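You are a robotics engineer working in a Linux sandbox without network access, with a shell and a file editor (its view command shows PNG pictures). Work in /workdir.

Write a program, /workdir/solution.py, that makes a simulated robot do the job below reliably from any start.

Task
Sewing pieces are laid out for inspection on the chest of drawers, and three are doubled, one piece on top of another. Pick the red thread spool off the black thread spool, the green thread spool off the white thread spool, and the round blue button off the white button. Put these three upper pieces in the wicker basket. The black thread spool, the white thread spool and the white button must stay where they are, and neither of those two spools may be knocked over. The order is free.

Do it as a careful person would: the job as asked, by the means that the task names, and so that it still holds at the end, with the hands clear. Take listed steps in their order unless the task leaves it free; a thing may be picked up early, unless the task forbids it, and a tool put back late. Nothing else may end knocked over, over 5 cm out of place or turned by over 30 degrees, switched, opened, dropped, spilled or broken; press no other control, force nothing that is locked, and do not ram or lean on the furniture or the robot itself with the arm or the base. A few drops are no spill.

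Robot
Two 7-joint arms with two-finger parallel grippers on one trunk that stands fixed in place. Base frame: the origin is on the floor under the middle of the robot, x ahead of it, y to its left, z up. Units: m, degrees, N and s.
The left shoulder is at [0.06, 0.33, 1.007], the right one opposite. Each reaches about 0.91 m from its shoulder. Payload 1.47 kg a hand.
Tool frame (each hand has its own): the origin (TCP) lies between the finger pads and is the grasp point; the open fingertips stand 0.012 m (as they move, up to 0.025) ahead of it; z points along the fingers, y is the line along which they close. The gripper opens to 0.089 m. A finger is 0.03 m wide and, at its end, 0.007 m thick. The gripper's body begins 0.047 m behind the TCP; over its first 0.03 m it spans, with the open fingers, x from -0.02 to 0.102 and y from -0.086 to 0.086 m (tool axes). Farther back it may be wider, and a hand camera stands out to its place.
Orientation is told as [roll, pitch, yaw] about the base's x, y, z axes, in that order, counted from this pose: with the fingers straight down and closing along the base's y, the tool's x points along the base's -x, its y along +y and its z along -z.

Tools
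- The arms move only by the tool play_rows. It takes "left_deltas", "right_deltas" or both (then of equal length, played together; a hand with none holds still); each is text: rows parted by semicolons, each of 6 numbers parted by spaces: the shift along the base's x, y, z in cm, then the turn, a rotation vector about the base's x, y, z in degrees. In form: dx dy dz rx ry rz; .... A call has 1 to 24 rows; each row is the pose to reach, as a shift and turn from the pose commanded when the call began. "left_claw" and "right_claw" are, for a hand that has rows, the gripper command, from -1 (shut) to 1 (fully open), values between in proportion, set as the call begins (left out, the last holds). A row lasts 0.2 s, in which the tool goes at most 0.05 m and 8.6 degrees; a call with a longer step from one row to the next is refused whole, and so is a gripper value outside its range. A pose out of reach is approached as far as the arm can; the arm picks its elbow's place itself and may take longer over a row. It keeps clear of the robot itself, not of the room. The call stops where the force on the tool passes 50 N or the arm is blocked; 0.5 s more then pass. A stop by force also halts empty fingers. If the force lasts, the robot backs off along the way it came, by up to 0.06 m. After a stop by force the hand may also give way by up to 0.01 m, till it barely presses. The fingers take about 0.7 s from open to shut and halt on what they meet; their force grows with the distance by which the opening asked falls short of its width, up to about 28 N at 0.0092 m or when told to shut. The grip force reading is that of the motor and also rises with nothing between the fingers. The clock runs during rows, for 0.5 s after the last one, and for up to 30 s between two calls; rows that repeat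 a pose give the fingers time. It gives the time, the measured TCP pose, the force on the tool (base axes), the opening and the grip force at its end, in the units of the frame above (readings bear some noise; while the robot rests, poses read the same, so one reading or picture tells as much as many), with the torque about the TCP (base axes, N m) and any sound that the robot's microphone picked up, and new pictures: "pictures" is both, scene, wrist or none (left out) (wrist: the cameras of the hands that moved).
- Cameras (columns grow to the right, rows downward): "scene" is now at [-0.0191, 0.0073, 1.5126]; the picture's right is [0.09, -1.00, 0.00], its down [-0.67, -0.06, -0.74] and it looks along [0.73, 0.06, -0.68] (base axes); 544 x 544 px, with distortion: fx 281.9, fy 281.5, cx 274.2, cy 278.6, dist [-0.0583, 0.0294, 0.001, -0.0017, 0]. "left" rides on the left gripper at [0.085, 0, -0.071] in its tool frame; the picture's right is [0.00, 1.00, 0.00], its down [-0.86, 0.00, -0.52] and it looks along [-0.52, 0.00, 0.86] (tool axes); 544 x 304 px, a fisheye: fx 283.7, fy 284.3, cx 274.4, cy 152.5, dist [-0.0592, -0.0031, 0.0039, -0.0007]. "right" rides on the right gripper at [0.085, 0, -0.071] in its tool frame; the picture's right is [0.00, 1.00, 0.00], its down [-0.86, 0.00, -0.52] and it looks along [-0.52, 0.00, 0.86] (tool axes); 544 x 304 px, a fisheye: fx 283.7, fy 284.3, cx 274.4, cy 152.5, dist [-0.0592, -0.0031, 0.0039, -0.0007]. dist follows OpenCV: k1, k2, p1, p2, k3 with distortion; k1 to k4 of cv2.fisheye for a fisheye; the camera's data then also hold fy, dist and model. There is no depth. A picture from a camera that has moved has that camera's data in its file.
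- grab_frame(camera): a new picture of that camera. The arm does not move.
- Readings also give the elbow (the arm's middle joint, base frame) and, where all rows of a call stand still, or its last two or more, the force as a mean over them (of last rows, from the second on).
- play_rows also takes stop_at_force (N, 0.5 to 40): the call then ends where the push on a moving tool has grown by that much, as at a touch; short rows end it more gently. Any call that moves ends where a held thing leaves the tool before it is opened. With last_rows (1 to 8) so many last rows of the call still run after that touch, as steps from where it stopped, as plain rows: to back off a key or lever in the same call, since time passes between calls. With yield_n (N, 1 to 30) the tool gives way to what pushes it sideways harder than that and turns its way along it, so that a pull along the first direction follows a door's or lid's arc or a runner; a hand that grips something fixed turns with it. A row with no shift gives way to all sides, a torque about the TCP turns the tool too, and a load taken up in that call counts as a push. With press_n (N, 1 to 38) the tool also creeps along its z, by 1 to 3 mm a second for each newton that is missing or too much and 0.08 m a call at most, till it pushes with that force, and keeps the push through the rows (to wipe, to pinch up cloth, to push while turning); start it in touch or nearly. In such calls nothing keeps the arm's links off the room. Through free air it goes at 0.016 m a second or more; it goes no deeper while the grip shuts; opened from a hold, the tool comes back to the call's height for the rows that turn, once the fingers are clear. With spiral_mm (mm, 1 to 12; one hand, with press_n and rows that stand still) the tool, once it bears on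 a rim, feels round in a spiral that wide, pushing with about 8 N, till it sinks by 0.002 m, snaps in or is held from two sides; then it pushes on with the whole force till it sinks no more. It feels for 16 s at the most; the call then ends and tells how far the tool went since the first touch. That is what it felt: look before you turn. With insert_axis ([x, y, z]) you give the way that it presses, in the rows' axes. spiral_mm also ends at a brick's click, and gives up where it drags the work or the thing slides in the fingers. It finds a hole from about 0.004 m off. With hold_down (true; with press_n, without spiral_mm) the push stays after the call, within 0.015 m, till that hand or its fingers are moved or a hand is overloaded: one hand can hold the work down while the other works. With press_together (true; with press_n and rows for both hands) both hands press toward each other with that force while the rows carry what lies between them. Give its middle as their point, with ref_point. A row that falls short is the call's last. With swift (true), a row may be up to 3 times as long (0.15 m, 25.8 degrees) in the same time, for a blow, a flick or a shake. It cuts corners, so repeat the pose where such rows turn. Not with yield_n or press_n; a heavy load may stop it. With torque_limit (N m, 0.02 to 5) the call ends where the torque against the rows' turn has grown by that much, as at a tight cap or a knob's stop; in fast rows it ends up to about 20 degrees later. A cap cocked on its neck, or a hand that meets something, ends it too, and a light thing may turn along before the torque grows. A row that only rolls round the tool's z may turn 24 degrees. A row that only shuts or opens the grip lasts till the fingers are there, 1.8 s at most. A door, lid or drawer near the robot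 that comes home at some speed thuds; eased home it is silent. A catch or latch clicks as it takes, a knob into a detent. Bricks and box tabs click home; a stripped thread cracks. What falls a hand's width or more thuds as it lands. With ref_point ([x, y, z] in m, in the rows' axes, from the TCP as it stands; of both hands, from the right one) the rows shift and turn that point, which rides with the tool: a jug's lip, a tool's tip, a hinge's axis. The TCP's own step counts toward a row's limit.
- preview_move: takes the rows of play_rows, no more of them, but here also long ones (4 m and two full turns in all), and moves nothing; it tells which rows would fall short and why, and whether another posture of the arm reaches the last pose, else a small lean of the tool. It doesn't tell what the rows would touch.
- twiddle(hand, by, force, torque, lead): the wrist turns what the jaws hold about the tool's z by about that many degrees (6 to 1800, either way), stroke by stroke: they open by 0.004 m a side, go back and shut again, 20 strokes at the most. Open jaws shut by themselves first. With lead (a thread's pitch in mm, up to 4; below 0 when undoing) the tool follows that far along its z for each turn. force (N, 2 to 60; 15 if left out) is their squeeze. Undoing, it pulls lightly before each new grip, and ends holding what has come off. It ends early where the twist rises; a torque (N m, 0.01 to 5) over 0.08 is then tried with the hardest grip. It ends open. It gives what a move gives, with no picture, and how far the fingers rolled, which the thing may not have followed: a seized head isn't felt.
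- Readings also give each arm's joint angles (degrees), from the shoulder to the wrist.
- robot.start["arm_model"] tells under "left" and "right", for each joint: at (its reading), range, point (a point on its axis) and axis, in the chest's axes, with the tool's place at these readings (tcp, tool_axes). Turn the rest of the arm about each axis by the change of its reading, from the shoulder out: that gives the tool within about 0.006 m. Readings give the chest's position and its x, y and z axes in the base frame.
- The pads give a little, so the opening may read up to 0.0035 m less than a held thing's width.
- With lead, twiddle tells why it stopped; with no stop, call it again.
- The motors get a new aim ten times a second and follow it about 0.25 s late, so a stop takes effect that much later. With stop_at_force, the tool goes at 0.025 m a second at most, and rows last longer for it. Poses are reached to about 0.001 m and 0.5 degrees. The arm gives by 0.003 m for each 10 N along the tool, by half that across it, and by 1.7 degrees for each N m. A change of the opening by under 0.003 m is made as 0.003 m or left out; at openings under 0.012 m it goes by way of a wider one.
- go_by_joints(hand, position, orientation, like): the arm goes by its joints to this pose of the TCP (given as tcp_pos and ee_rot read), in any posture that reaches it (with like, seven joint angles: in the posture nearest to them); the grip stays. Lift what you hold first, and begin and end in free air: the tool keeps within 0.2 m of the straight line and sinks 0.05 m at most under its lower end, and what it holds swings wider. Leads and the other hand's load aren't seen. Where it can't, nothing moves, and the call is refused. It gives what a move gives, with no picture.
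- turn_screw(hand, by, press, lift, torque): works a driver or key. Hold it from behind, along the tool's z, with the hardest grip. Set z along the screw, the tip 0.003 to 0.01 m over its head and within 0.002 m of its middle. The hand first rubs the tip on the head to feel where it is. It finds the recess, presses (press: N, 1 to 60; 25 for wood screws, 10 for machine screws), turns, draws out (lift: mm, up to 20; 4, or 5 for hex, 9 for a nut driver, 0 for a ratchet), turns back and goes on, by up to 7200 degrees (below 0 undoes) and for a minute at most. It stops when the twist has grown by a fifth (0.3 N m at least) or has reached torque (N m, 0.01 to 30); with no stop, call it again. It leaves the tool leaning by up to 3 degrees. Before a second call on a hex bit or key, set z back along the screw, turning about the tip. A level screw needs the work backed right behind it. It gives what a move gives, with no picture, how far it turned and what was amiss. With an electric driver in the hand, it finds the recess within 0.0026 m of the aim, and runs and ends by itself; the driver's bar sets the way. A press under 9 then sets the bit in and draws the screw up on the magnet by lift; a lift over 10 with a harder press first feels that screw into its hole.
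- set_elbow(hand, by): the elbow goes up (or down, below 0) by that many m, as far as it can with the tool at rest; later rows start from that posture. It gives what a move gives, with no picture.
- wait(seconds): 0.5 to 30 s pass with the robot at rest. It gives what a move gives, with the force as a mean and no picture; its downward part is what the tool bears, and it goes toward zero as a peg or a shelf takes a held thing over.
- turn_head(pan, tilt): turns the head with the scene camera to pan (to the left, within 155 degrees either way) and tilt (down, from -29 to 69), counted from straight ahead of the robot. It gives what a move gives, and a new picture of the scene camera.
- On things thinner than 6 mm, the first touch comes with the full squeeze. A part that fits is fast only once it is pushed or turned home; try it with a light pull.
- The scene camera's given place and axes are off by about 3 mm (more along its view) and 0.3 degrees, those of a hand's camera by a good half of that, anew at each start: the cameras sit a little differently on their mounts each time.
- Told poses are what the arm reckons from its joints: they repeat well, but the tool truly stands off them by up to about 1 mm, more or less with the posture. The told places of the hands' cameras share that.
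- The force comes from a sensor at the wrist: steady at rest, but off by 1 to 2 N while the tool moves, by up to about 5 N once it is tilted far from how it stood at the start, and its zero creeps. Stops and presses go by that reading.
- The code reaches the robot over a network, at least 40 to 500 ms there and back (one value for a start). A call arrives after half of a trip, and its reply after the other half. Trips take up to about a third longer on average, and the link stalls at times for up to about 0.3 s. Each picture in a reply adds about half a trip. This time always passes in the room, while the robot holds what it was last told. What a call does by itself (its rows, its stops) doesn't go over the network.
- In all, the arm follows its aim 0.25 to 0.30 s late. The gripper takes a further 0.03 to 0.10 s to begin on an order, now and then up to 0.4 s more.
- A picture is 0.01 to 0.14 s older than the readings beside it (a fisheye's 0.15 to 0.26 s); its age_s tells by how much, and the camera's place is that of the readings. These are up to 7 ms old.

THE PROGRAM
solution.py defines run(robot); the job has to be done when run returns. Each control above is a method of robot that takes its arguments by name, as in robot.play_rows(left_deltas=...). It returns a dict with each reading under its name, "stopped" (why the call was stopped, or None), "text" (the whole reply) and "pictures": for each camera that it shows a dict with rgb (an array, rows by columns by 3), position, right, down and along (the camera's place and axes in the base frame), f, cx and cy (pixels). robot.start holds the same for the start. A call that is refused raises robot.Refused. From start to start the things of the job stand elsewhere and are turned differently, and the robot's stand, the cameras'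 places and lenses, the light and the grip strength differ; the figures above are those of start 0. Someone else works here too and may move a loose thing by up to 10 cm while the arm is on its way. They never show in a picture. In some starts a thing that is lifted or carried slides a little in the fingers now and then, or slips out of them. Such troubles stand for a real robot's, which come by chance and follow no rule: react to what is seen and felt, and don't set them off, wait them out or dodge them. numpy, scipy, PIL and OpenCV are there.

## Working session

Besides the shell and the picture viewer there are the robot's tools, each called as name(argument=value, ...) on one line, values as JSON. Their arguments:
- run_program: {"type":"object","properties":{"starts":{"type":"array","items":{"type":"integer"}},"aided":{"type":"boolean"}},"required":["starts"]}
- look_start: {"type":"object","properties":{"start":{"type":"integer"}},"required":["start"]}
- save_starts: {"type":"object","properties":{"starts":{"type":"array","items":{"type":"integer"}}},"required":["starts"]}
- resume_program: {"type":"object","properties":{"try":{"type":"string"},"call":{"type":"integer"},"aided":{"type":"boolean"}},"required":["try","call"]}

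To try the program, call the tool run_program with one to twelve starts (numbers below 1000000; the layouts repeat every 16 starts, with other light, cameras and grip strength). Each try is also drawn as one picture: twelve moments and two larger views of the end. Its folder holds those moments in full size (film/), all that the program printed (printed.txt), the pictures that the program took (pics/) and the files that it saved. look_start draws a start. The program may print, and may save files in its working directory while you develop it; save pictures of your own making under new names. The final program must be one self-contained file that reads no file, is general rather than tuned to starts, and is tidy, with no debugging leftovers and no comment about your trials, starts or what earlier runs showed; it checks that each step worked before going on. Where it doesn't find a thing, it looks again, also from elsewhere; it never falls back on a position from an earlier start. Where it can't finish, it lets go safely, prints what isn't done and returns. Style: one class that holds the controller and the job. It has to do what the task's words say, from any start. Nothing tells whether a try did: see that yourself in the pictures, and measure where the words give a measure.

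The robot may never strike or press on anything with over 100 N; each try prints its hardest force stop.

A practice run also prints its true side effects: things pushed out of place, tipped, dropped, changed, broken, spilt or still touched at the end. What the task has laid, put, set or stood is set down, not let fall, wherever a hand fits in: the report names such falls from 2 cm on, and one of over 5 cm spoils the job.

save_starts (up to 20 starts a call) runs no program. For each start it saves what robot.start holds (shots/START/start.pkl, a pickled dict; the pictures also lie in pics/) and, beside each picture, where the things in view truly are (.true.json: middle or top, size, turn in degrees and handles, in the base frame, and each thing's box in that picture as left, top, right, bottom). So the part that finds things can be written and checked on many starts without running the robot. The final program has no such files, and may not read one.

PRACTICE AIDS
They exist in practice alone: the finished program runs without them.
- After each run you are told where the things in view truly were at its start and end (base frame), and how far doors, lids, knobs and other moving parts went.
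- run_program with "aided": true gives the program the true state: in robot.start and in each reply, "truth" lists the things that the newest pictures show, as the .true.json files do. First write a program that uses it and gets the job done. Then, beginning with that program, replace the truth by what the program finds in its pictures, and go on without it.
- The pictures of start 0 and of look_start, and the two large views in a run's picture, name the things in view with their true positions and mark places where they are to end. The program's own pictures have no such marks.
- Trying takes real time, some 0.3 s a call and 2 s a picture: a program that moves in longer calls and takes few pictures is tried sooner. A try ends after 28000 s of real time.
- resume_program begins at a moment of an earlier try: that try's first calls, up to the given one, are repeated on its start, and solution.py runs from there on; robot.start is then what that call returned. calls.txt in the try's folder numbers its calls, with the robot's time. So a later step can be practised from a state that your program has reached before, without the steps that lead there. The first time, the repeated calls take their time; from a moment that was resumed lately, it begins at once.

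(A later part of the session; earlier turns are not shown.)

run_program(starts=[2,6,7,8,9,10,11,12,13,14,15], aided=true)

```text
start 2: the program ran to its end; ended at 110 s after 40 calls; force stops 0; side effects: none; picture: runs/010_start2/film.png
truly, at the start (base frame, m): button middle [0.57, -0.013, 0.955], turned 180.0 degrees; peg basket middle [0.657, 0.157, 0.99], turned 169.0 degrees; thread spool middle [0.69, 0.007, 1.014], turned 180.0 degrees; thread spool middle [0.69, -0.093, 1.014], turned 180.0 degrees; thread spool middle [0.69, 0.007, 0.971], turned 180.0 degrees; thread spool middle [0.69, -0.093, 0.971], turned 180.0 degrees; broken half button middle [0.592, -0.106, 0.952], turned -150.0 degrees; sprung jaw of the clothes peg middle [0.615, 0.118, 0.963], turned to -0.0 degrees (shut 0.0, open 16.0); sprung jaw of the clothes peg middle [0.614, 0.135, 0.963], turned to -0.0 degrees (shut 0.0, open 16.0); clothes peg middle [0.61, 0.125, 0.963], turned -11.0 degrees; clothes peg middle [0.61, 0.143, 0.963], turned -8.0 degrees
truly, at the end (base frame, m): button middle [0.658, 0.157, 0.97], turned -172.0 degrees; peg basket middle [0.657, 0.157, 0.99], turned 169.0 degrees; thread spool middle [0.693, 0.147, 0.989], turned -97.0 degrees; thread spool middle [0.601, 0.167, 0.989], turned -165.0 degrees; thread spool middle [0.69, 0.007, 0.971], turned 180.0 degrees; thread spool middle [0.69, -0.093, 0.971], turned 180.0 degrees; button middle [0.57, -0.013, 0.952], turned 180.0 degrees; lint roller middle [0.577, -0.379, 0.976], turned -80.0 degrees; roll of the lint roller middle [0.586, -0.432, 0.976], turned to -0.0 degrees (shut 0.0, open 360.0); sprung jaw of the clothes peg middle [0.62, 0.228, 0.963], turned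 to -0.0 degrees (shut 0.0, open 16.0); clothes peg middle [0.625, 0.22, 0.963], turned 168.0 degrees; sprung jaw of the clothes peg middle [0.612, 0.212, 0.963], turned to -0.0 degrees (shut 0.0, open 16.0); clothes peg middle [0.617, 0.204, 0.963], turned 170.0 degrees; clothes peg middle [0.618, 0.193, 0.963], turned -12.0 degrees; sprung jaw of the clothes peg middle [0.623, 0.185, 0.963], turned to -0.0 degrees (shut 0.0, open 16.0); clothes peg middle [0.616, 0.177, 0.963], turned -8.0 degrees
truly, parts that move: sprung jaw of the clothes peg turns from 0 (shut) to 16 (open) degrees: -0 at the start, -0 to -0 on the way, -0 at the end; sprung jaw of the clothes peg turns from 0 (shut) to 16 (open) degrees: -0 at the start, -0 to -0 on the way, -0 at the end; roll of the lint roller turns from 0 (shut) to 360 (open) degrees: -0 at the start, -0 to -0 on the way, -0 at the end; sprung jaw of the clothes peg turns from 0 (shut) to 16 (open) degrees: -0 at the start, -0 to -0 on the way, -0 at the end; sprung jaw of the clothes peg turns from 0 (shut) to 16 (open) degrees: -0 at the start, -0 to -0 on the way, -0 at the end; sprung jaw of the clothes peg turns from 0 (shut) to 16 (open) degrees: -0 at the start, -0 to -0 on the way, -0 at the end; sprung jaw of the clothes peg turns from 0 (shut) to 16 (open) degrees: -0 at the start, -0 to -0 on the way, -0 at the end; sprung jaw of the clothes peg turns from 0 (shut) to 16 (open) degrees: -0 at the start, -0 to -0 on the way, -0 at the end
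Done: all three upper pieces are in the basket.

start 6: the program ran to its end; ended at 140 s after 51 calls; force stops 0; side effects: none; picture: runs/010_start6/film.png
truly, at the start (base frame, m): button middle [0.563, -0.1, 0.955], turned 180.0 degrees; peg basket middle [0.686, 0.202, 0.99], turned 159.0 degrees; thread spool middle [0.683, -0.08, 1.014], turned 180.0 degrees; thread spool middle [0.683, -0.18, 1.014], turned 180.0 degrees; thread spool middle [0.683, -0.08, 0.971], turned 180.0 degrees; thread spool middle [0.683, -0.18, 0.971], turned 180.0 degrees; clothes peg middle [0.634, 0.179, 0.963], turned -21.0 degrees; sprung jaw of the clothes peg middle [0.64, 0.188, 0.963], turned to -0.0 degrees (shut 0.0, open 16.0); clothes peg middle [0.637, 0.196, 0.963], turned -19.0 degrees; sprung jaw of the clothes peg middle [0.647, 0.204, 0.963], turned to -0.0 degrees (shut 0.0, open 16.0); clothes peg middle [0.645, 0.212, 0.963], turned -22.0 degrees; sprung jaw of the clothes peg middle [0.652, 0.22, 0.963], turned to -0.0 degrees (shut 0.0, open 16.0); clothes peg middle [0.649, 0.229, 0.963], turned -19.0 degrees; broken half button middle [0.585, -0.193, 0.952], turned -150.0 degrees; sprung jaw of the clothes peg middle [0.658, 0.236, 0.963], turned to -0.0 degrees (shut 0.0, open 16.0); clothes peg middle [0.655, 0.256, 0.963], turned 160.0 degrees
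truly, at the end (base frame, m): button middle [0.662, 0.211, 0.97], turned 67.0 degrees; peg basket middle [0.686, 0.202, 0.99], turned 159.0 degrees; thread spool middle [0.723, 0.188, 0.989], turned -164.0 degrees; thread spool middle [0.689, 0.174, 0.977], turned -113.0 degrees; thread spool middle [0.683, -0.08, 0.971], turned -180.0 degrees; thread spool middle [0.683, -0.18, 0.971], turned -180.0 degrees; button middle [0.563, -0.1, 0.952], turned 180.0 degrees; lint roller middle [0.627, -0.379, 0.976], turned -80.0 degrees; roll of the lint roller middle [0.636, -0.432, 0.976], turned to -0.0 degrees (shut 0.0, open 360.0); clothes peg middle [0.655, 0.256, 0.963], turned 160.0 degrees; sprung jaw of the clothes peg middle [0.652, 0.264, 0.963], turned to -0.0 degrees (shut 0.0, open 16.0); clothes peg middle [0.665, 0.27, 0.963], turned 158.0 degrees; sprung jaw of the clothes peg middle [0.663, 0.279, 0.963], turned to -0.0 degrees (shut 0.0, open 16.0); clothes peg middle [0.655, 0.245, 0.963], turned -22.0 degrees; sprung jaw of the clothes peg middle [0.658, 0.236, 0.963], turned to -0.0 degrees (shut 0.0, open 16.0); clothes peg middle [0.649, 0.229, 0.963], turned -19.0 degrees
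truly, parts that move: sprung jaw of the clothes peg turns from 0 (shut) to 16 (open) degrees: -0 at the start, -0 to -0 on the way, -0 at the end; sprung jaw of the clothes peg turns from 0 (shut) to 16 (open) degrees: -0 at the start, -0 to -0 on the way, -0 at the end; sprung jaw of the clothes peg turns from 0 (shut) to 16 (open) degrees: -0 at the start, -0 to -0 on the way, -0 at the end; sprung jaw of the clothes peg turns from 0 (shut) to 16 (open) degrees: -0 at the start, -0 to -0 on the way, -0 at the end; roll of the lint roller turns from 0 (shut) to 360 (open) degrees: -0 at the start, -0 to -0 on the way, -0 at the end; sprung jaw of the clothes peg turns from 0 (shut) to 16 (open) degrees: -0 at the start, -0 to -0 on the way, -0 at the end; sprung jaw of the clothes peg turns from 0 (shut) to 16 (open) degrees: -0 at the start, -0 to -0 on the way, -0 at the end; sprung jaw of the clothes peg turns from 0 (shut) to 16 (open) degrees: -0 at the start, -0 to -0 on the way, -0 at the end
Setback: stopped in row 6 (left hand): the held thing left the tool; the commanded pose is now the measured one
Done: all three upper pieces are in the basket.

start 7: the program ran to its end; ended at 118 s after 40 calls; force stops 0; side effects: none; picture: runs/010_start7/film.png
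truly, at the start (base frame, m): button middle [0.57, 0.03, 0.955], turned 180.0 degrees; peg basket middle [0.65, 0.22, 0.99], turned 180.0 degrees; thread spool middle [0.69, 0.05, 1.014], turned 180.0 degrees; thread spool middle [0.69, -0.05, 1.014], turned 180.0 degrees; thread spool middle [0.69, 0.05, 0.971], turned 180.0 degrees; thread spool middle [0.69, -0.05, 0.971], turned 180.0 degrees; broken half button middle [0.592, -0.063, 0.952], turned -150.0 degrees; lint roller middle [0.577, -0.379, 0.976], turned -80.0 degrees; button middle [0.69, -0.142, 0.952], turned -80.0 degrees; button middle [0.695, -0.172, 0.952], turned -130.0 degrees; sprung jaw of the clothes peg middle [0.616, 0.173, 0.963], turned to -0.0 degrees (shut 0.0, open 16.0); clothes peg middle [0.61, 0.18, 0.963], turned 0.0 degrees
truly, at the end (base frame, m): button middle [0.674, 0.188, 0.97], turned 158.0 degrees; peg basket middle [0.65, 0.22, 0.99], turned 180.0 degrees; thread spool middle [0.683, 0.221, 0.989], turned -153.0 degrees; thread spool middle [0.59, 0.223, 0.989], turned -147.0 degrees; thread spool middle [0.69, 0.05, 0.971], turned 180.0 degrees; thread spool middle [0.69, -0.05, 0.971], turned 180.0 degrees; button middle [0.57, 0.03, 0.952], turned 180.0 degrees; lint roller middle [0.577, -0.379, 0.976], turned -80.0 degrees; roll of the lint roller middle [0.586, -0.432, 0.976], turned to -0.0 degrees (shut 0.0, open 360.0); sprung jaw of the clothes peg middle [0.601, 0.283, 0.963], turned to -0.0 degrees (shut 0.0, open 16.0); sprung jaw of the clothes peg middle [0.596, 0.266, 0.963], turned to -0.0 degrees (shut 0.0, open 16.0); clothes peg middle [0.606, 0.276, 0.963], turned 179.0 degrees; clothes peg middle [0.602, 0.259, 0.963], turned -179.0 degrees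; clothes peg middle [0.605, 0.249, 0.963], turned -1.0 degrees; sprung jaw of the clothes peg middle [0.611, 0.242, 0.963], turned to -0.0 degrees (shut 0.0, open 16.0); clothes peg middle [0.606, 0.232, 0.963], turned 2.0 degrees
truly, parts that move: sprung jaw of the clothes peg turns from 0 (shut) to 16 (open) degrees: -0 at the start, -0 to -0 on the way, -0 at the end; roll of the lint roller turns from 0 (shut) to 360 (open) degrees: -0 at the start, -0 to -0 on the way, -0 at the end; sprung jaw of the clothes peg turns from 0 (shut) to 16 (open) degrees: -0 at the start, -0 to -0 on the way, -0 at the end; sprung jaw of the clothes peg turns from 0 (shut) to 16 (open) degrees: -0 at the start, -0 to -0 on the way, -0 at the end; sprung jaw of the clothes peg turns from 0 (shut) to 16 (open) degrees: -0 at the start, -0 to -0 on the way, -0 at the end; sprung jaw of the clothes peg turns from 0 (shut) to 16 (open) degrees: -0 at the start, -0 to -0 on the way, -0 at the end; sprung jaw of the clothes peg turns from 0 (shut) to 16 (open) degrees: -0 at the start, -0 to -0 on the way, -0 at the end; sprung jaw of the clothes peg turns from 0 (shut) to 16 (open) degrees: -0 at the start, -0 to -0 on the way, -0 at the end
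Done: all three upper pieces are in the basket.

start 8: the program ran to its end; ended at 124 s after 40 calls; force stops 0; side effects: none; picture: runs/010_start8/film.png
truly, at the start (base frame, m): button middle [0.57, -0.023, 0.955], turned 180.0 degrees; peg basket middle [0.589, 0.168, 0.99], turned 178.0 degrees; thread spool middle [0.69, -0.003, 1.014], turned 180.0 degrees; thread spool middle [0.69, -0.103, 1.014], turned 180.0 degrees; thread spool middle [0.69, -0.003, 0.971], turned 180.0 degrees; thread spool middle [0.69, -0.103, 0.971], turned 180.0 degrees; clothes peg middle [0.542, 0.209, 0.963], turned 179.0 degrees; sprung jaw of the clothes peg middle [0.536, 0.215, 0.963], turned to -0.0 degrees (shut 0.0, open 16.0); sprung jaw of the clothes peg middle [0.535, 0.113, 0.963], turned to -0.0 degrees (shut 0.0, open 16.0); clothes peg middle [0.541, 0.106, 0.963], turned 179.0 degrees; clothes peg middle [0.547, 0.226, 0.963], turned 177.0 degrees; clothes peg middle [0.544, 0.146, 0.963], turned 1.0 degrees; sprung jaw of the clothes peg middle [0.551, 0.174, 0.963], turned to -0.0 degrees (shut 0.0, open 16.0); clothes peg middle [0.545, 0.181, 0.963], turned 1.0 degrees; sprung jaw of the clothes peg middle [0.55, 0.14, 0.963], turned to -0.0 degrees (shut 0.0, open 16.0); sprung jaw of the clothes peg middle [0.552, 0.157, 0.963], turned to -0.0 degrees (shut 0.0, open 16.0)
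truly, at the end (base frame, m): button middle [0.59, 0.169, 0.97], turned -159.0 degrees; peg basket middle [0.589, 0.168, 0.99], turned 178.0 degrees; thread spool middle [0.636, 0.169, 0.989], turned -141.0 degrees; thread spool middle [0.532, 0.173, 0.989], turned -154.0 degrees; thread spool middle [0.69, -0.003, 0.971], turned -180.0 degrees; thread spool middle [0.69, -0.103, 0.971], turned 180.0 degrees; button middle [0.57, -0.023, 0.952], turned 180.0 degrees; lint roller middle [0.577, -0.379, 0.976], turned -80.0 degrees; roll of the lint roller middle [0.586, -0.432, 0.976], turned to -0.0 degrees (shut 0.0, open 360.0); sprung jaw of the clothes peg middle [0.541, 0.233, 0.963], turned to -0.0 degrees (shut 0.0, open 16.0); clothes peg middle [0.547, 0.226, 0.963], turned 177.0 degrees; sprung jaw of the clothes peg middle [0.536, 0.215, 0.963], turned to -0.0 degrees (shut 0.0, open 16.0); clothes peg middle [0.542, 0.209, 0.963], turned 179.0 degrees; clothes peg middle [0.545, 0.198, 0.963], turned -3.0 degrees; sprung jaw of the clothes peg middle [0.551, 0.191, 0.963], turned to -0.0 degrees (shut 0.0, open 16.0); clothes peg middle [0.545, 0.181, 0.963], turned 1.0 degrees
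truly, parts that move: sprung jaw of the clothes peg turns from 0 (shut) to 16 (open) degrees: -0 at the start, -0 to -0 on the way, -0 at the end; sprung jaw of the clothes peg turns from 0 (shut) to 16 (open) degrees: -0 at the start, -0 to -0 on the way, -0 at the end; sprung jaw of the clothes peg turns from 0 (shut) to 16 (open) degrees: -0 at the start, -0 to -0 on the way, -0 at the end; sprung jaw of the clothes peg turns from 0 (shut) to 16 (open) degrees: -0 at the start, -0 to -0 on the way, -0 at the end; sprung jaw of the clothes peg turns from 0 (shut) to 16 (open) degrees: -0 at the start, -0 to -0 on the way, -0 at the end; sprung jaw of the clothes peg turns from 0 (shut) to 16 (open) degrees: -0 at the start, -0 to -0 on the way, -0 at the end; sprung jaw of the clothes peg turns from 0 (shut) to 16 (open) degrees: -0 at the start, -0 to -0 on the way, -0 at the end; roll of the lint roller turns from 0 (shut) to 360 (open) degrees: -0 at the start, -0 to -0 on the way, -0 at the end
Done: all three upper pieces are in the basket.

start 9: the program ran to its end; ended at 134 s after 48 calls; force stops 0; side effects: none; picture: runs/010_start9/film.png
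truly, at the start (base frame, m): button middle [0.57, -0.074, 0.955], turned 180.0 degrees; peg basket middle [0.647, 0.175, 0.99], turned -161.0 degrees; thread spool middle [0.69, -0.054, 1.014], turned 180.0 degrees; thread spool middle [0.69, -0.154, 1.014], turned 180.0 degrees; thread spool middle [0.69, -0.054, 0.971], turned 180.0 degrees; thread spool middle [0.69, -0.154, 0.971], turned 180.0 degrees; clothes peg middle [0.587, 0.214, 0.963], turned -162.0 degrees; sprung jaw of the clothes peg middle [0.579, 0.218, 0.963], turned to -0.0 degrees (shut 0.0, open 16.0); clothes peg middle [0.595, 0.187, 0.963], turned 18.0 degrees; sprung jaw of the clothes peg middle [0.603, 0.183, 0.963], turned to -0.0 degrees (shut 0.0, open 16.0); sprung jaw of the clothes peg middle [0.616, 0.105, 0.963], turned to -0.0 degrees (shut 0.0, open 16.0); clothes peg middle [0.601, 0.171, 0.963], turned 22.0 degrees; sprung jaw of the clothes peg middle [0.609, 0.167, 0.963], turned to -0.0 degrees (shut 0.0, open 16.0)
truly, at the end (base frame, m): button middle [0.648, 0.171, 0.97], turned -19.0 degrees; peg basket middle [0.647, 0.175, 0.99], turned -161.0 degrees; thread spool middle [0.689, 0.189, 0.989], turned 166.0 degrees; thread spool middle [0.597, 0.161, 0.989], turned -157.0 degrees; thread spool middle [0.69, -0.054, 0.971], turned 180.0 degrees; thread spool middle [0.69, -0.154, 0.971], turned 180.0 degrees; button middle [0.57, -0.074, 0.952], turned 180.0 degrees; lint roller middle [0.577, -0.379, 0.976], turned -80.0 degrees; roll of the lint roller middle [0.586, -0.432, 0.976], turned to -0.0 degrees (shut 0.0, open 360.0); sprung jaw of the clothes peg middle [0.581, 0.2, 0.963], turned to -0.0 degrees (shut 0.0, open 16.0); clothes peg middle [0.589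, 0.196, 0.963], turned -160.0 degrees; clothes peg middle [0.595, 0.187, 0.963], turned 18.0 degrees; sprung jaw of the clothes peg middle [0.603, 0.183, 0.963], turned to -0.0 degrees (shut 0.0, open 16.0); clothes peg middle [0.601, 0.171, 0.963], turned 22.0 degrees; sprung jaw of the clothes peg middle [0.609, 0.167, 0.963], turned to -0.0 degrees (shut 0.0, open 16.0); clothes peg middle [0.671, 0.25, 0.963], turned 20.0 degrees
truly, parts that move: sprung jaw of the clothes peg turns from 0 (shut) to 16 (open) degrees: -0 at the start, -0 to -0 on the way, -0 at the end; sprung jaw of the clothes peg turns from 0 (shut) to 16 (open) degrees: -0 at the start, -0 to -0 on the way, -0 at the end; sprung jaw of the clothes peg turns from 0 (shut) to 16 (open) degrees: -0 at the start, -0 to -0 on the way, -0 at the end; sprung jaw of the clothes peg turns from 0 (shut) to 16 (open) degrees: -0 at the start, -0 to -0 on the way, -0 at the end; roll of the lint roller turns from 0 (shut) to 360 (open) degrees: -0 at the start, -0 to -0 on the way, -0 at the end; sprung jaw of the clothes peg turns from 0 (shut) to 16 (open) degrees: -0 at the start, -0 to -0 on the way, -0 at the end; sprung jaw of the clothes peg turns from 0 (shut) to 16 (open) degrees: -0 at the start, -0 to -0 on the way, -0 at the end; sprung jaw of the clothes peg turns from 0 (shut) to 16 (open) degrees: -0 at the start, -0 to -0 on the way, -0 at the end
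Setback: stopped in row 6 (left hand): the held thing left the tool; the commanded pose is now the measured one
Done: all three upper pieces are in the basket.

start 10: the program ran to its end; ended at 101 s after 41 calls; force stops 0; side effects: none; picture: runs/010_start10/film.png
truly, at the start (base frame, m): button middle [0.57, -0.005, 0.955], turned 180.0 degrees; peg basket middle [0.656, 0.166, 0.99], turned 14.0 degrees; thread spool middle [0.69, 0.015, 1.014], turned 180.0 degrees; thread spool middle [0.69, -0.085, 1.014], turned 180.0 degrees; thread spool middle [0.69, 0.015, 0.971], turned 180.0 degrees; thread spool middle [0.69, -0.085, 0.971], turned -180.0 degrees; broken half button middle [0.592, -0.098, 0.952], turned -150.0 degrees
truly, at the end (base frame, m): button middle [0.631, 0.162, 0.97], turned -148.0 degrees; peg basket middle [0.656, 0.166, 0.99], turned 14.0 degrees; thread spool middle [0.677, 0.176, 0.989], turned -164.0 degrees; thread spool middle [0.705, 0.18, 0.989], turned -145.0 degrees; thread spool middle [0.69, 0.015, 0.971], turned -180.0 degrees; thread spool middle [0.69, -0.085, 0.971], turned 180.0 degrees; button middle [0.57, -0.005, 0.952], turned -180.0 degrees; lint roller middle [0.577, -0.429, 0.976], turned -80.0 degrees; roll of the lint roller middle [0.586, -0.482, 0.976], turned to -0.0 degrees (shut 0.0, open 360.0); sprung jaw of the clothes peg middle [0.597, 0.217, 0.963], turned to -0.0 degrees (shut 0.0, open 16.0); clothes peg middle [0.604, 0.212, 0.963], turned -164.0 degrees; sprung jaw of the clothes peg middle [0.592, 0.198, 0.963], turned to -0.0 degrees (shut 0.0, open 16.0); clothes peg middle [0.6, 0.193, 0.963], turned -166.0 degrees; sprung jaw of the clothes peg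 middle [0.6, 0.183, 0.963], turned to -0.0 degrees (shut 0.0, open 16.0); clothes peg middle [0.607, 0.177, 0.963], turned -168.0 degrees; sprung jaw of the clothes peg middle [0.607, 0.166, 0.963], turned to -0.0 degrees (shut 0.0, open 16.0)
truly, parts that move: roll of the lint roller turns from 0 (shut) to 360 (open) degrees: -0 at the start, -0 to -0 on the way, -0 at the end; sprung jaw of the clothes peg turns from 0 (shut) to 16 (open) degrees: -0 at the start, -0 to -0 on the way, -0 at the end; sprung jaw of the clothes peg turns from 0 (shut) to 16 (open) degrees: -0 at the start, -0 to -0 on the way, -0 at the end; sprung jaw of the clothes peg turns from 0 (shut) to 16 (open) degrees: -0 at the start, -0 to -0 on the way, -0 at the end; sprung jaw of the clothes peg turns from 0 (shut) to 16 (open) degrees: -0 at the start, -0 to -0 on the way, -0 at the end; sprung jaw of the clothes peg turns from 0 (shut) to 16 (open) degrees: -0 at the start, -0 to -0 on the way, -0 at the end; sprung jaw of the clothes peg turns from 0 (shut) to 16 (open) degrees: -0 at the start, -0 to -0 on the way, -0 at the end; sprung jaw of the clothes peg turns from 0 (shut) to 16 (open) degrees: -0 at the start, -0 to -0 on the way, -0 at the end
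Done: all three upper pieces are in the basket.

start 11: the program ran to its end; ended at 116 s after 43 calls; force stops 0; side effects: none; picture: runs/010_start11/film.png
truly, at the start (base frame, m): button middle [0.57, -0.1, 0.955], turned 180.0 degrees; peg basket middle [0.656, 0.187, 0.99], turned 52.0 degrees; thread spool middle [0.69, -0.08, 1.014], turned 180.0 degrees; thread spool middle [0.69, -0.18, 1.014], turned 180.0 degrees; thread spool middle [0.69, -0.08, 0.971], turned 180.0 degrees; thread spool middle [0.69, -0.18, 0.971], turned 180.0 degrees; sprung jaw of the clothes peg middle [0.601, 0.165, 0.963], turned to -0.0 degrees (shut 0.0, open 16.0); clothes peg middle [0.61, 0.165, 0.963], turned -130.0 degrees; sprung jaw of the clothes peg middle [0.618, 0.158, 0.963], turned to -0.0 degrees (shut 0.0, open 16.0); clothes peg middle [0.627, 0.158, 0.963], turned -128.0 degrees; clothes peg middle [0.636, 0.152, 0.963], turned 52.0 degrees; sprung jaw of the clothes peg middle [0.645, 0.152, 0.963], turned to -0.0 degrees (shut 0.0, open 16.0); clothes peg middle [0.648, 0.14, 0.963], turned 54.0 degrees; sprung jaw of the clothes peg middle [0.655, 0.122, 0.963], turned to -0.0 degrees (shut 0.0, open 16.0); sprung jaw of the clothes peg middle [0.657, 0.141, 0.963], turned to -0.0 degrees (shut 0.0, open 16.0); clothes peg middle [0.664, 0.123, 0.963], turned -126.0 degrees
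truly, at the end (base frame, m): button middle [0.655, 0.187, 0.97], turned -141.0 degrees; peg basket middle [0.656, 0.187, 0.99], turned 52.0 degrees; thread spool middle [0.678, 0.224, 0.989], turned -156.0 degrees; thread spool middle [0.611, 0.147, 0.989], turned -128.0 degrees; thread spool middle [0.69, -0.08, 0.971], turned -180.0 degrees; thread spool middle [0.69, -0.18, 0.971], turned 180.0 degrees; button middle [0.57, -0.1, 0.952], turned 180.0 degrees; lint roller middle [0.627, -0.379, 0.976], turned -80.0 degrees; roll of the lint roller middle [0.636, -0.432, 0.976], turned to -0.0 degrees (shut 0.0, open 360.0); clothes peg middle [0.635, 0.262, 0.963], turned 53.0 degrees; sprung jaw of the clothes peg middle [0.644, 0.262, 0.963], turned to -0.0 degrees (shut 0.0, open 16.0); clothes peg middle [0.595, 0.173, 0.963], turned -127.0 degrees; sprung jaw of the clothes peg middle [0.601, 0.165, 0.963], turned to -0.0 degrees (shut 0.0, open 16.0); sprung jaw of the clothes peg middle [0.657, 0.236, 0.963], turned to -0.0 degrees (shut 0.0, open 16.0); clothes peg middle [0.61, 0.165, 0.963], turned -130.0 degrees; clothes peg middle [0.666, 0.237, 0.963], turned -126.0 degrees
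truly, parts that move: sprung jaw of the clothes peg turns from 0 (shut) to 16 (open) degrees: -0 at the start, -0 to -0 on the way, -0 at the end; sprung jaw of the clothes peg turns from 0 (shut) to 16 (open) degrees: -0 at the start, -0 to -0 on the way, -0 at the end; sprung jaw of the clothes peg turns from 0 (shut) to 16 (open) degrees: -0 at the start, -0 to -0 on the way, -0 at the end; sprung jaw of the clothes peg turns from 0 (shut) to 16 (open) degrees: -0 at the start, -0 to -0 on the way, -0 at the end; sprung jaw of the clothes peg turns from 0 (shut) to 16 (open) degrees: -0 at the start, -0 to -0 on the way, -0 at the end; roll of the lint roller turns from 0 (shut) to 360 (open) degrees: -0 at the start, -0 to -0 on the way, -0 at the end; sprung jaw of the clothes peg turns from 0 (shut) to 16 (open) degrees: -0 at the start, -0 to -0 on the way, -0 at the end; sprung jaw of the clothes peg turns from 0 (shut) to 16 (open) degrees: -0 at the start, -0 to -0 on the way, -0 at the end
Done: all three upper pieces are in the basket.

start 12: the program ran to its end; ended at 111 s after 41 calls; force stops 0; side effects: none; picture: runs/010_start12/film.png
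truly, at the start (base frame, m): button middle [0.513, -0.15, 0.955], turned 180.0 degrees; peg basket middle [0.653, 0.15, 0.99], turned 6.0 degrees; thread spool middle [0.633, -0.13, 1.014], turned 180.0 degrees; thread spool middle [0.633, -0.23, 1.014], turned 180.0 degrees; thread spool middle [0.633, -0.13, 0.971], turned -180.0 degrees; thread spool middle [0.633, -0.23, 0.971], turned -180.0 degrees; broken half button middle [0.535, -0.243, 0.952], turned -150.0 degrees; lint roller middle [0.577, -0.429, 0.976], turned -80.0 degrees; clothes peg middle [0.606, 0.168, 0.963], turned -176.0 degrees; clothes peg middle [0.601, 0.185, 0.963], turned -174.0 degrees; sprung jaw of the clothes peg middle [0.599, 0.175, 0.963], turned to -0.0 degrees (shut 0.0, open 16.0); clothes peg middle [0.612, 0.152, 0.963], turned -174.0 degrees; sprung jaw of the clothes peg middle [0.595, 0.191, 0.963], turned to -0.0 degrees (shut 0.0, open 16.0); sprung jaw of the clothes peg middle [0.606, 0.158, 0.963], turned to -0.0 degrees (shut 0.0, open 16.0); lid middle [0.773, -0.18, 1.16], turned 180.0 degrees; clothes peg middle [0.614, 0.124, 0.963], turned 8.0 degrees
truly, at the end (base frame, m): button middle [0.631, 0.151, 0.97], turned -167.0 degrees; peg basket middle [0.653, 0.15, 0.99], turned 6.0 degrees; thread spool middle [0.69, 0.154, 0.989], turned -142.0 degrees; thread spool middle [0.584, 0.15, 0.989], turned -139.0 degrees; thread spool middle [0.633, -0.13, 0.971], turned -180.0 degrees; thread spool middle [0.633, -0.23, 0.971], turned 180.0 degrees; button middle [0.513, -0.15, 0.952], turned 180.0 degrees; lint roller middle [0.577, -0.429, 0.976], turned -80.0 degrees; roll of the lint roller middle [0.586, -0.482, 0.976], turned to -0.0 degrees (shut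 0.0, open 360.0); broken half button middle [0.535, -0.243, 0.952], turned -150.0 degrees; clothes peg middle [0.608, 0.203, 0.963], turned -172.0 degrees; sprung jaw of the clothes peg middle [0.595, 0.191, 0.963], turned to -0.0 degrees (shut 0.0, open 16.0); button middle [0.638, -0.352, 0.952], turned -130.0 degrees; clothes peg middle [0.601, 0.185, 0.963], turned -174.0 degrees; button middle [0.633, -0.322, 0.952], turned -80.0 degrees; sprung jaw of the clothes peg middle [0.6, 0.175, 0.963], turned to -0.0 degrees (shut 0.0, open 16.0)
truly, parts that move: sprung jaw of the clothes peg turns from 0 (shut) to 16 (open) degrees: -0 at the start, -0 to -0 on the way, -0 at the end; sprung jaw of the clothes peg turns from 0 (shut) to 16 (open) degrees: -0 at the start, -0 to -0 on the way, -0 at the end; sprung jaw of the clothes peg turns from 0 (shut) to 16 (open) degrees: -0 at the start, -0 to -0 on the way, -0 at the end; roll of the lint roller turns from 0 (shut) to 360 (open) degrees: -0 at the start, -0 to -0 on the way, -0 at the end; sprung jaw of the clothes peg turns from 0 (shut) to 16 (open) degrees: -0 at the start, -0 to -0 on the way, -0 at the end; top chest drawer slides from 0 (shut) to 343 (open) mm: 0 at the start, 0 to 0 on the way, 0 at the end; sprung jaw of the clothes peg turns from 0 (shut) to 16 (open) degrees: -0 at the start, -0 to -0 on the way, -0 at the end; sprung jaw of the clothes peg turns from 0 (shut) to 16 (open) degrees: -0 at the start, -0 to -0 on the way, -0 at the end
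Done: all three upper pieces are in the basket.

start 13: the program ran to its end; ended at 103 s after 40 calls; force stops 0; side effects: none; picture: runs/010_start13/film.png
truly, at the start (base frame, m): button middle [0.57, 0.004, 0.955], turned 180.0 degrees; peg basket middle [0.65, 0.194, 0.99], turned 180.0 degrees; thread spool middle [0.69, 0.024, 1.014], turned 180.0 degrees; thread spool middle [0.69, -0.076, 1.014], turned 180.0 degrees; thread spool middle [0.69, 0.024, 0.971], turned 180.0 degrees; thread spool middle [0.69, -0.076, 0.971], turned 180.0 degrees; broken half button middle [0.592, -0.089, 0.952], turned -150.0 degrees; sprung jaw of the clothes peg middle [0.598, 0.138, 0.963], turned to -0.0 degrees (shut 0.0, open 16.0); clothes peg middle [0.604, 0.131, 0.963], turned -179.0 degrees; clothes peg middle [0.602, 0.233, 0.963], turned -179.0 degrees; sprung jaw of the clothes peg middle [0.596, 0.24, 0.963], turned to -0.0 degrees (shut 0.0, open 16.0); sprung jaw of the clothes peg middle [0.612, 0.165, 0.963], turned to -0.0 degrees (shut 0.0, open 16.0); clothes peg middle [0.606, 0.171, 0.963], turned 2.0 degrees; sprung jaw of the clothes peg middle [0.613, 0.182, 0.963], turned to -0.0 degrees (shut 0.0, open 16.0); sprung jaw of the clothes peg middle [0.616, 0.147, 0.963], turned to -0.0 degrees (shut 0.0, open 16.0); clothes peg middle [0.61, 0.154, 0.963], turned 0.0 degrees
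truly, at the end (base frame, m): button middle [0.652, 0.191, 0.97], turned -147.0 degrees; peg basket middle [0.65, 0.194, 0.99], turned 180.0 degrees; thread spool middle [0.687, 0.194, 0.989], turned -166.0 degrees; thread spool middle [0.577, 0.192, 0.989], turned -146.0 degrees; thread spool middle [0.69, 0.024, 0.971], turned -180.0 degrees; thread spool middle [0.69, -0.076, 0.971], turned 180.0 degrees; button middle [0.57, 0.004, 0.952], turned 180.0 degrees; lint roller middle [0.577, -0.379, 0.976], turned -80.0 degrees; roll of the lint roller middle [0.586, -0.432, 0.976], turned to -0.0 degrees (shut 0.0, open 360.0); sprung jaw of the clothes peg middle [0.601, 0.257, 0.963], turned to -0.0 degrees (shut 0.0, open 16.0); clothes peg middle [0.606, 0.25, 0.963], turned 179.0 degrees; sprung jaw of the clothes peg middle [0.596, 0.24, 0.963], turned to -0.0 degrees (shut 0.0, open 16.0); clothes peg middle [0.602, 0.233, 0.963], turned -179.0 degrees; clothes peg middle [0.605, 0.223, 0.963], turned -1.0 degrees; sprung jaw of the clothes peg middle [0.611, 0.216, 0.963], turned to -0.0 degrees (shut 0.0, open 16.0); clothes peg middle [0.606, 0.206, 0.963], turned 2.0 degrees
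truly, parts that move: sprung jaw of the clothes peg turns from 0 (shut) to 16 (open) degrees: -0 at the start, -0 to -0 on the way, -0 at the end; sprung jaw of the clothes peg turns from 0 (shut) to 16 (open) degrees: -0 at the start, -0 to -0 on the way, -0 at the end; sprung jaw of the clothes peg turns from 0 (shut) to 16 (open) degrees: -0 at the start, -0 to -0 on the way, -0 at the end; sprung jaw of the clothes peg turns from 0 (shut) to 16 (open) degrees: -0 at the start, -0 to -0 on the way, -0 at the end; sprung jaw of the clothes peg turns from 0 (shut) to 16 (open) degrees: -0 at the start, -0 to -0 on the way, -0 at the end; roll of the lint roller turns from 0 (shut) to 360 (open) degrees: -0 at the start, -0 to -0 on the way, -0 at the end; sprung jaw of the clothes peg turns from 0 (shut) to 16 (open) degrees: -0 at the start, -0 to -0 on the way, -0 at the end; sprung jaw of the clothes peg turns from 0 (shut) to 16 (open) degrees: -0 at the start, -0 to -0 on the way, -0 at the end
Done: all three upper pieces are in the basket.

start 14: the program ran to its end; ended at 104 s after 41 calls; force stops 0; side effects: none; picture: runs/010_start14/film.png
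truly, at the start (base frame, m): button middle [0.515, -0.15, 0.955], turned 180.0 degrees; peg basket middle [0.756, 0.119, 0.99], turned 175.0 degrees; thread spool middle [0.635, -0.13, 1.014], turned 180.0 degrees; thread spool middle [0.635, -0.23, 1.014], turned 180.0 degrees; thread spool middle [0.635, -0.13, 0.971], turned 180.0 degrees; thread spool middle [0.635, -0.23, 0.971], turned -180.0 degrees
truly, at the end (base frame, m): button middle [0.783, 0.087, 0.97], turned -174.0 degrees; peg basket middle [0.756, 0.119, 0.99], turned 175.0 degrees; thread spool middle [0.687, 0.123, 0.989], turned -143.0 degrees; thread spool middle [0.725, 0.12, 0.989], turned -138.0 degrees; thread spool middle [0.635, -0.13, 0.971], turned -180.0 degrees; thread spool middle [0.635, -0.23, 0.971], turned 180.0 degrees; button middle [0.518, -0.148, 0.952], turned -180.0 degrees; lint roller middle [0.577, -0.429, 0.976], turned -80.0 degrees; roll of the lint roller middle [0.586, -0.482, 0.976], turned to -0.0 degrees (shut 0.0, open 360.0); broken half button middle [0.537, -0.243, 0.952], turned -150.0 degrees; button middle [0.64, -0.352, 0.952], turned -130.0 degrees; button middle [0.635, -0.322, 0.952], turned -80.0 degrees; lid middle [0.775, -0.18, 1.16], turned 180.0 degrees; measuring jug middle [0.765, -0.32, 1.022], turned -120.0 degrees; sprung jaw of the clothes peg middle [0.706, 0.17, 0.963], turned to -0.0 degrees (shut 0.0, open 16.0); clothes peg middle [0.712, 0.163, 0.963], turned 176.0 degrees
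truly, parts that move: roll of the lint roller turns from 0 (shut) to 360 (open) degrees: -0 at the start, -0 to -0 on the way, -0 at the end; sprung jaw of the clothes peg turns from 0 (shut) to 16 (open) degrees: -0 at the start, -0 to -0 on the way, -0 at the end; sprung jaw of the clothes peg turns from 0 (shut) to 16 (open) degrees: -0 at the start, -0 to -0 on the way, -0 at the end; top chest drawer slides from 0 (shut) to 343 (open) mm: 0 at the start, 0 to 0 on the way, 0 at the end; sprung jaw of the clothes peg turns from 0 (shut) to 16 (open) degrees: -0 at the start, -0 to -0 on the way, -0 at the end; sprung jaw of the clothes peg turns from 0 (shut) to 16 (open) degrees: -0 at the start, -0 to -0 on the way, -0 at the end; sprung jaw of the clothes peg turns from 0 (shut) to 16 (open) degrees: -0 at the start, -0 to -0 on the way, -0 at the end; sprung jaw of the clothes peg turns from 0 (shut) to 16 (open) degrees: -0 at the start, -0 to -0 on the way, -0 at the end
Done: all three upper pieces are in the basket.

start 15: the program ran to its end; ended at 102 s after 41 calls; force stops 0; side effects: none; picture: runs/010_start15/film.png
truly, at the start (base frame, m): button middle [0.541, -0.05, 0.955], turned 180.0 degrees; peg basket middle [0.705, 0.227, 0.99], turned 114.0 degrees; thread spool middle [0.661, -0.03, 1.014], turned 180.0 degrees; thread spool middle [0.661, -0.13, 1.014], turned 180.0 degrees; thread spool middle [0.661, -0.03, 0.971], turned 180.0 degrees; thread spool middle [0.661, -0.13, 0.971], turned -180.0 degrees; broken half button middle [0.563, -0.143, 0.952], turned -150.0 degrees; lint roller middle [0.577, -0.329, 0.976], turned -80.0 degrees; button middle [0.661, -0.222, 0.952], turned -80.0 degrees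; roll of the lint roller middle [0.586, -0.382, 0.976], turned to -0.0 degrees (shut 0.0, open 360.0); button middle [0.666, -0.252, 0.952], turned -130.0 degrees; clothes peg middle [0.683, 0.264, 0.963], turned -68.0 degrees; sprung jaw of the clothes peg middle [0.695, 0.264, 0.963], turned to -0.0 degrees (shut 0.0, open 16.0); lid middle [0.801, -0.08, 1.16], turned 180.0 degrees; clothes peg middle [0.698, 0.272, 0.963], turned -64.0 degrees; clothes peg middle [0.726, 0.193, 0.963], turned 113.0 degrees
truly, at the end (base frame, m): button middle [0.706, 0.223, 0.97], turned -123.0 degrees; peg basket middle [0.705, 0.227, 0.99], turned 113.0 degrees; thread spool middle [0.725, 0.184, 0.989], turned -149.0 degrees; thread spool middle [0.657, 0.232, 0.989], turned -126.0 degrees; thread spool middle [0.661, -0.03, 0.971], turned 180.0 degrees; thread spool middle [0.661, -0.13, 0.971], turned -180.0 degrees; button middle [0.541, -0.05, 0.952], turned 178.0 degrees; roll of the lint roller middle [0.586, -0.382, 0.976], turned to -0.0 degrees (shut 0.0, open 360.0); lint roller middle [0.577, -0.329, 0.976], turned -80.0 degrees; sprung jaw of the clothes peg middle [0.649, 0.24, 0.963], turned to -0.0 degrees (shut 0.0, open 16.0); clothes peg middle [0.653, 0.248, 0.963], turned -67.0 degrees; sprung jaw of the clothes peg middle [0.663, 0.25, 0.963], turned to -0.0 degrees (shut 0.0, open 16.0); clothes peg middle [0.667, 0.258, 0.963], turned -64.0 degrees; sprung jaw of the clothes peg middle [0.679, 0.257, 0.963], turned to -0.0 degrees (shut 0.0, open 16.0); clothes peg middle [0.683, 0.265, 0.963], turned -68.0 degrees; sprung jaw of the clothes peg middle [0.695, 0.264, 0.963], turned to -0.0 degrees (shut 0.0, open 16.0)
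truly, parts that move: roll of the lint roller turns from 0 (shut) to 360 (open) degrees: -0 at the start, -0 to -0 on the way, -0 at the end; sprung jaw of the clothes peg turns from 0 (shut) to 16 (open) degrees: -0 at the start, -0 to -0 on the way, -0 at the end; sprung jaw of the clothes peg turns from 0 (shut) to 16 (open) degrees: -0 at the start, -0 to -0 on the way, -0 at the end; sprung jaw of the clothes peg turns from 0 (shut) to 16 (open) degrees: -0 at the start, -0 to -0 on the way, -0 at the end; sprung jaw of the clothes peg turns from 0 (shut) to 16 (open) degrees: -0 at the start, -0 to -0 on the way, -0 at the end; sprung jaw of the clothes peg turns from 0 (shut) to 16 (open) degrees: -0 at the start, -0 to -0 on the way, -0 at the end; sprung jaw of the clothes peg turns from 0 (shut) to 16 (open) degrees: -0 at the start, -0 to -0 on the way, -0 at the end; top chest drawer slides from 0 (shut) to 343 (open) mm: 0 at the start, 0 to 0 on the way, 0 at the end
Done: all three upper pieces are in the basket.
```

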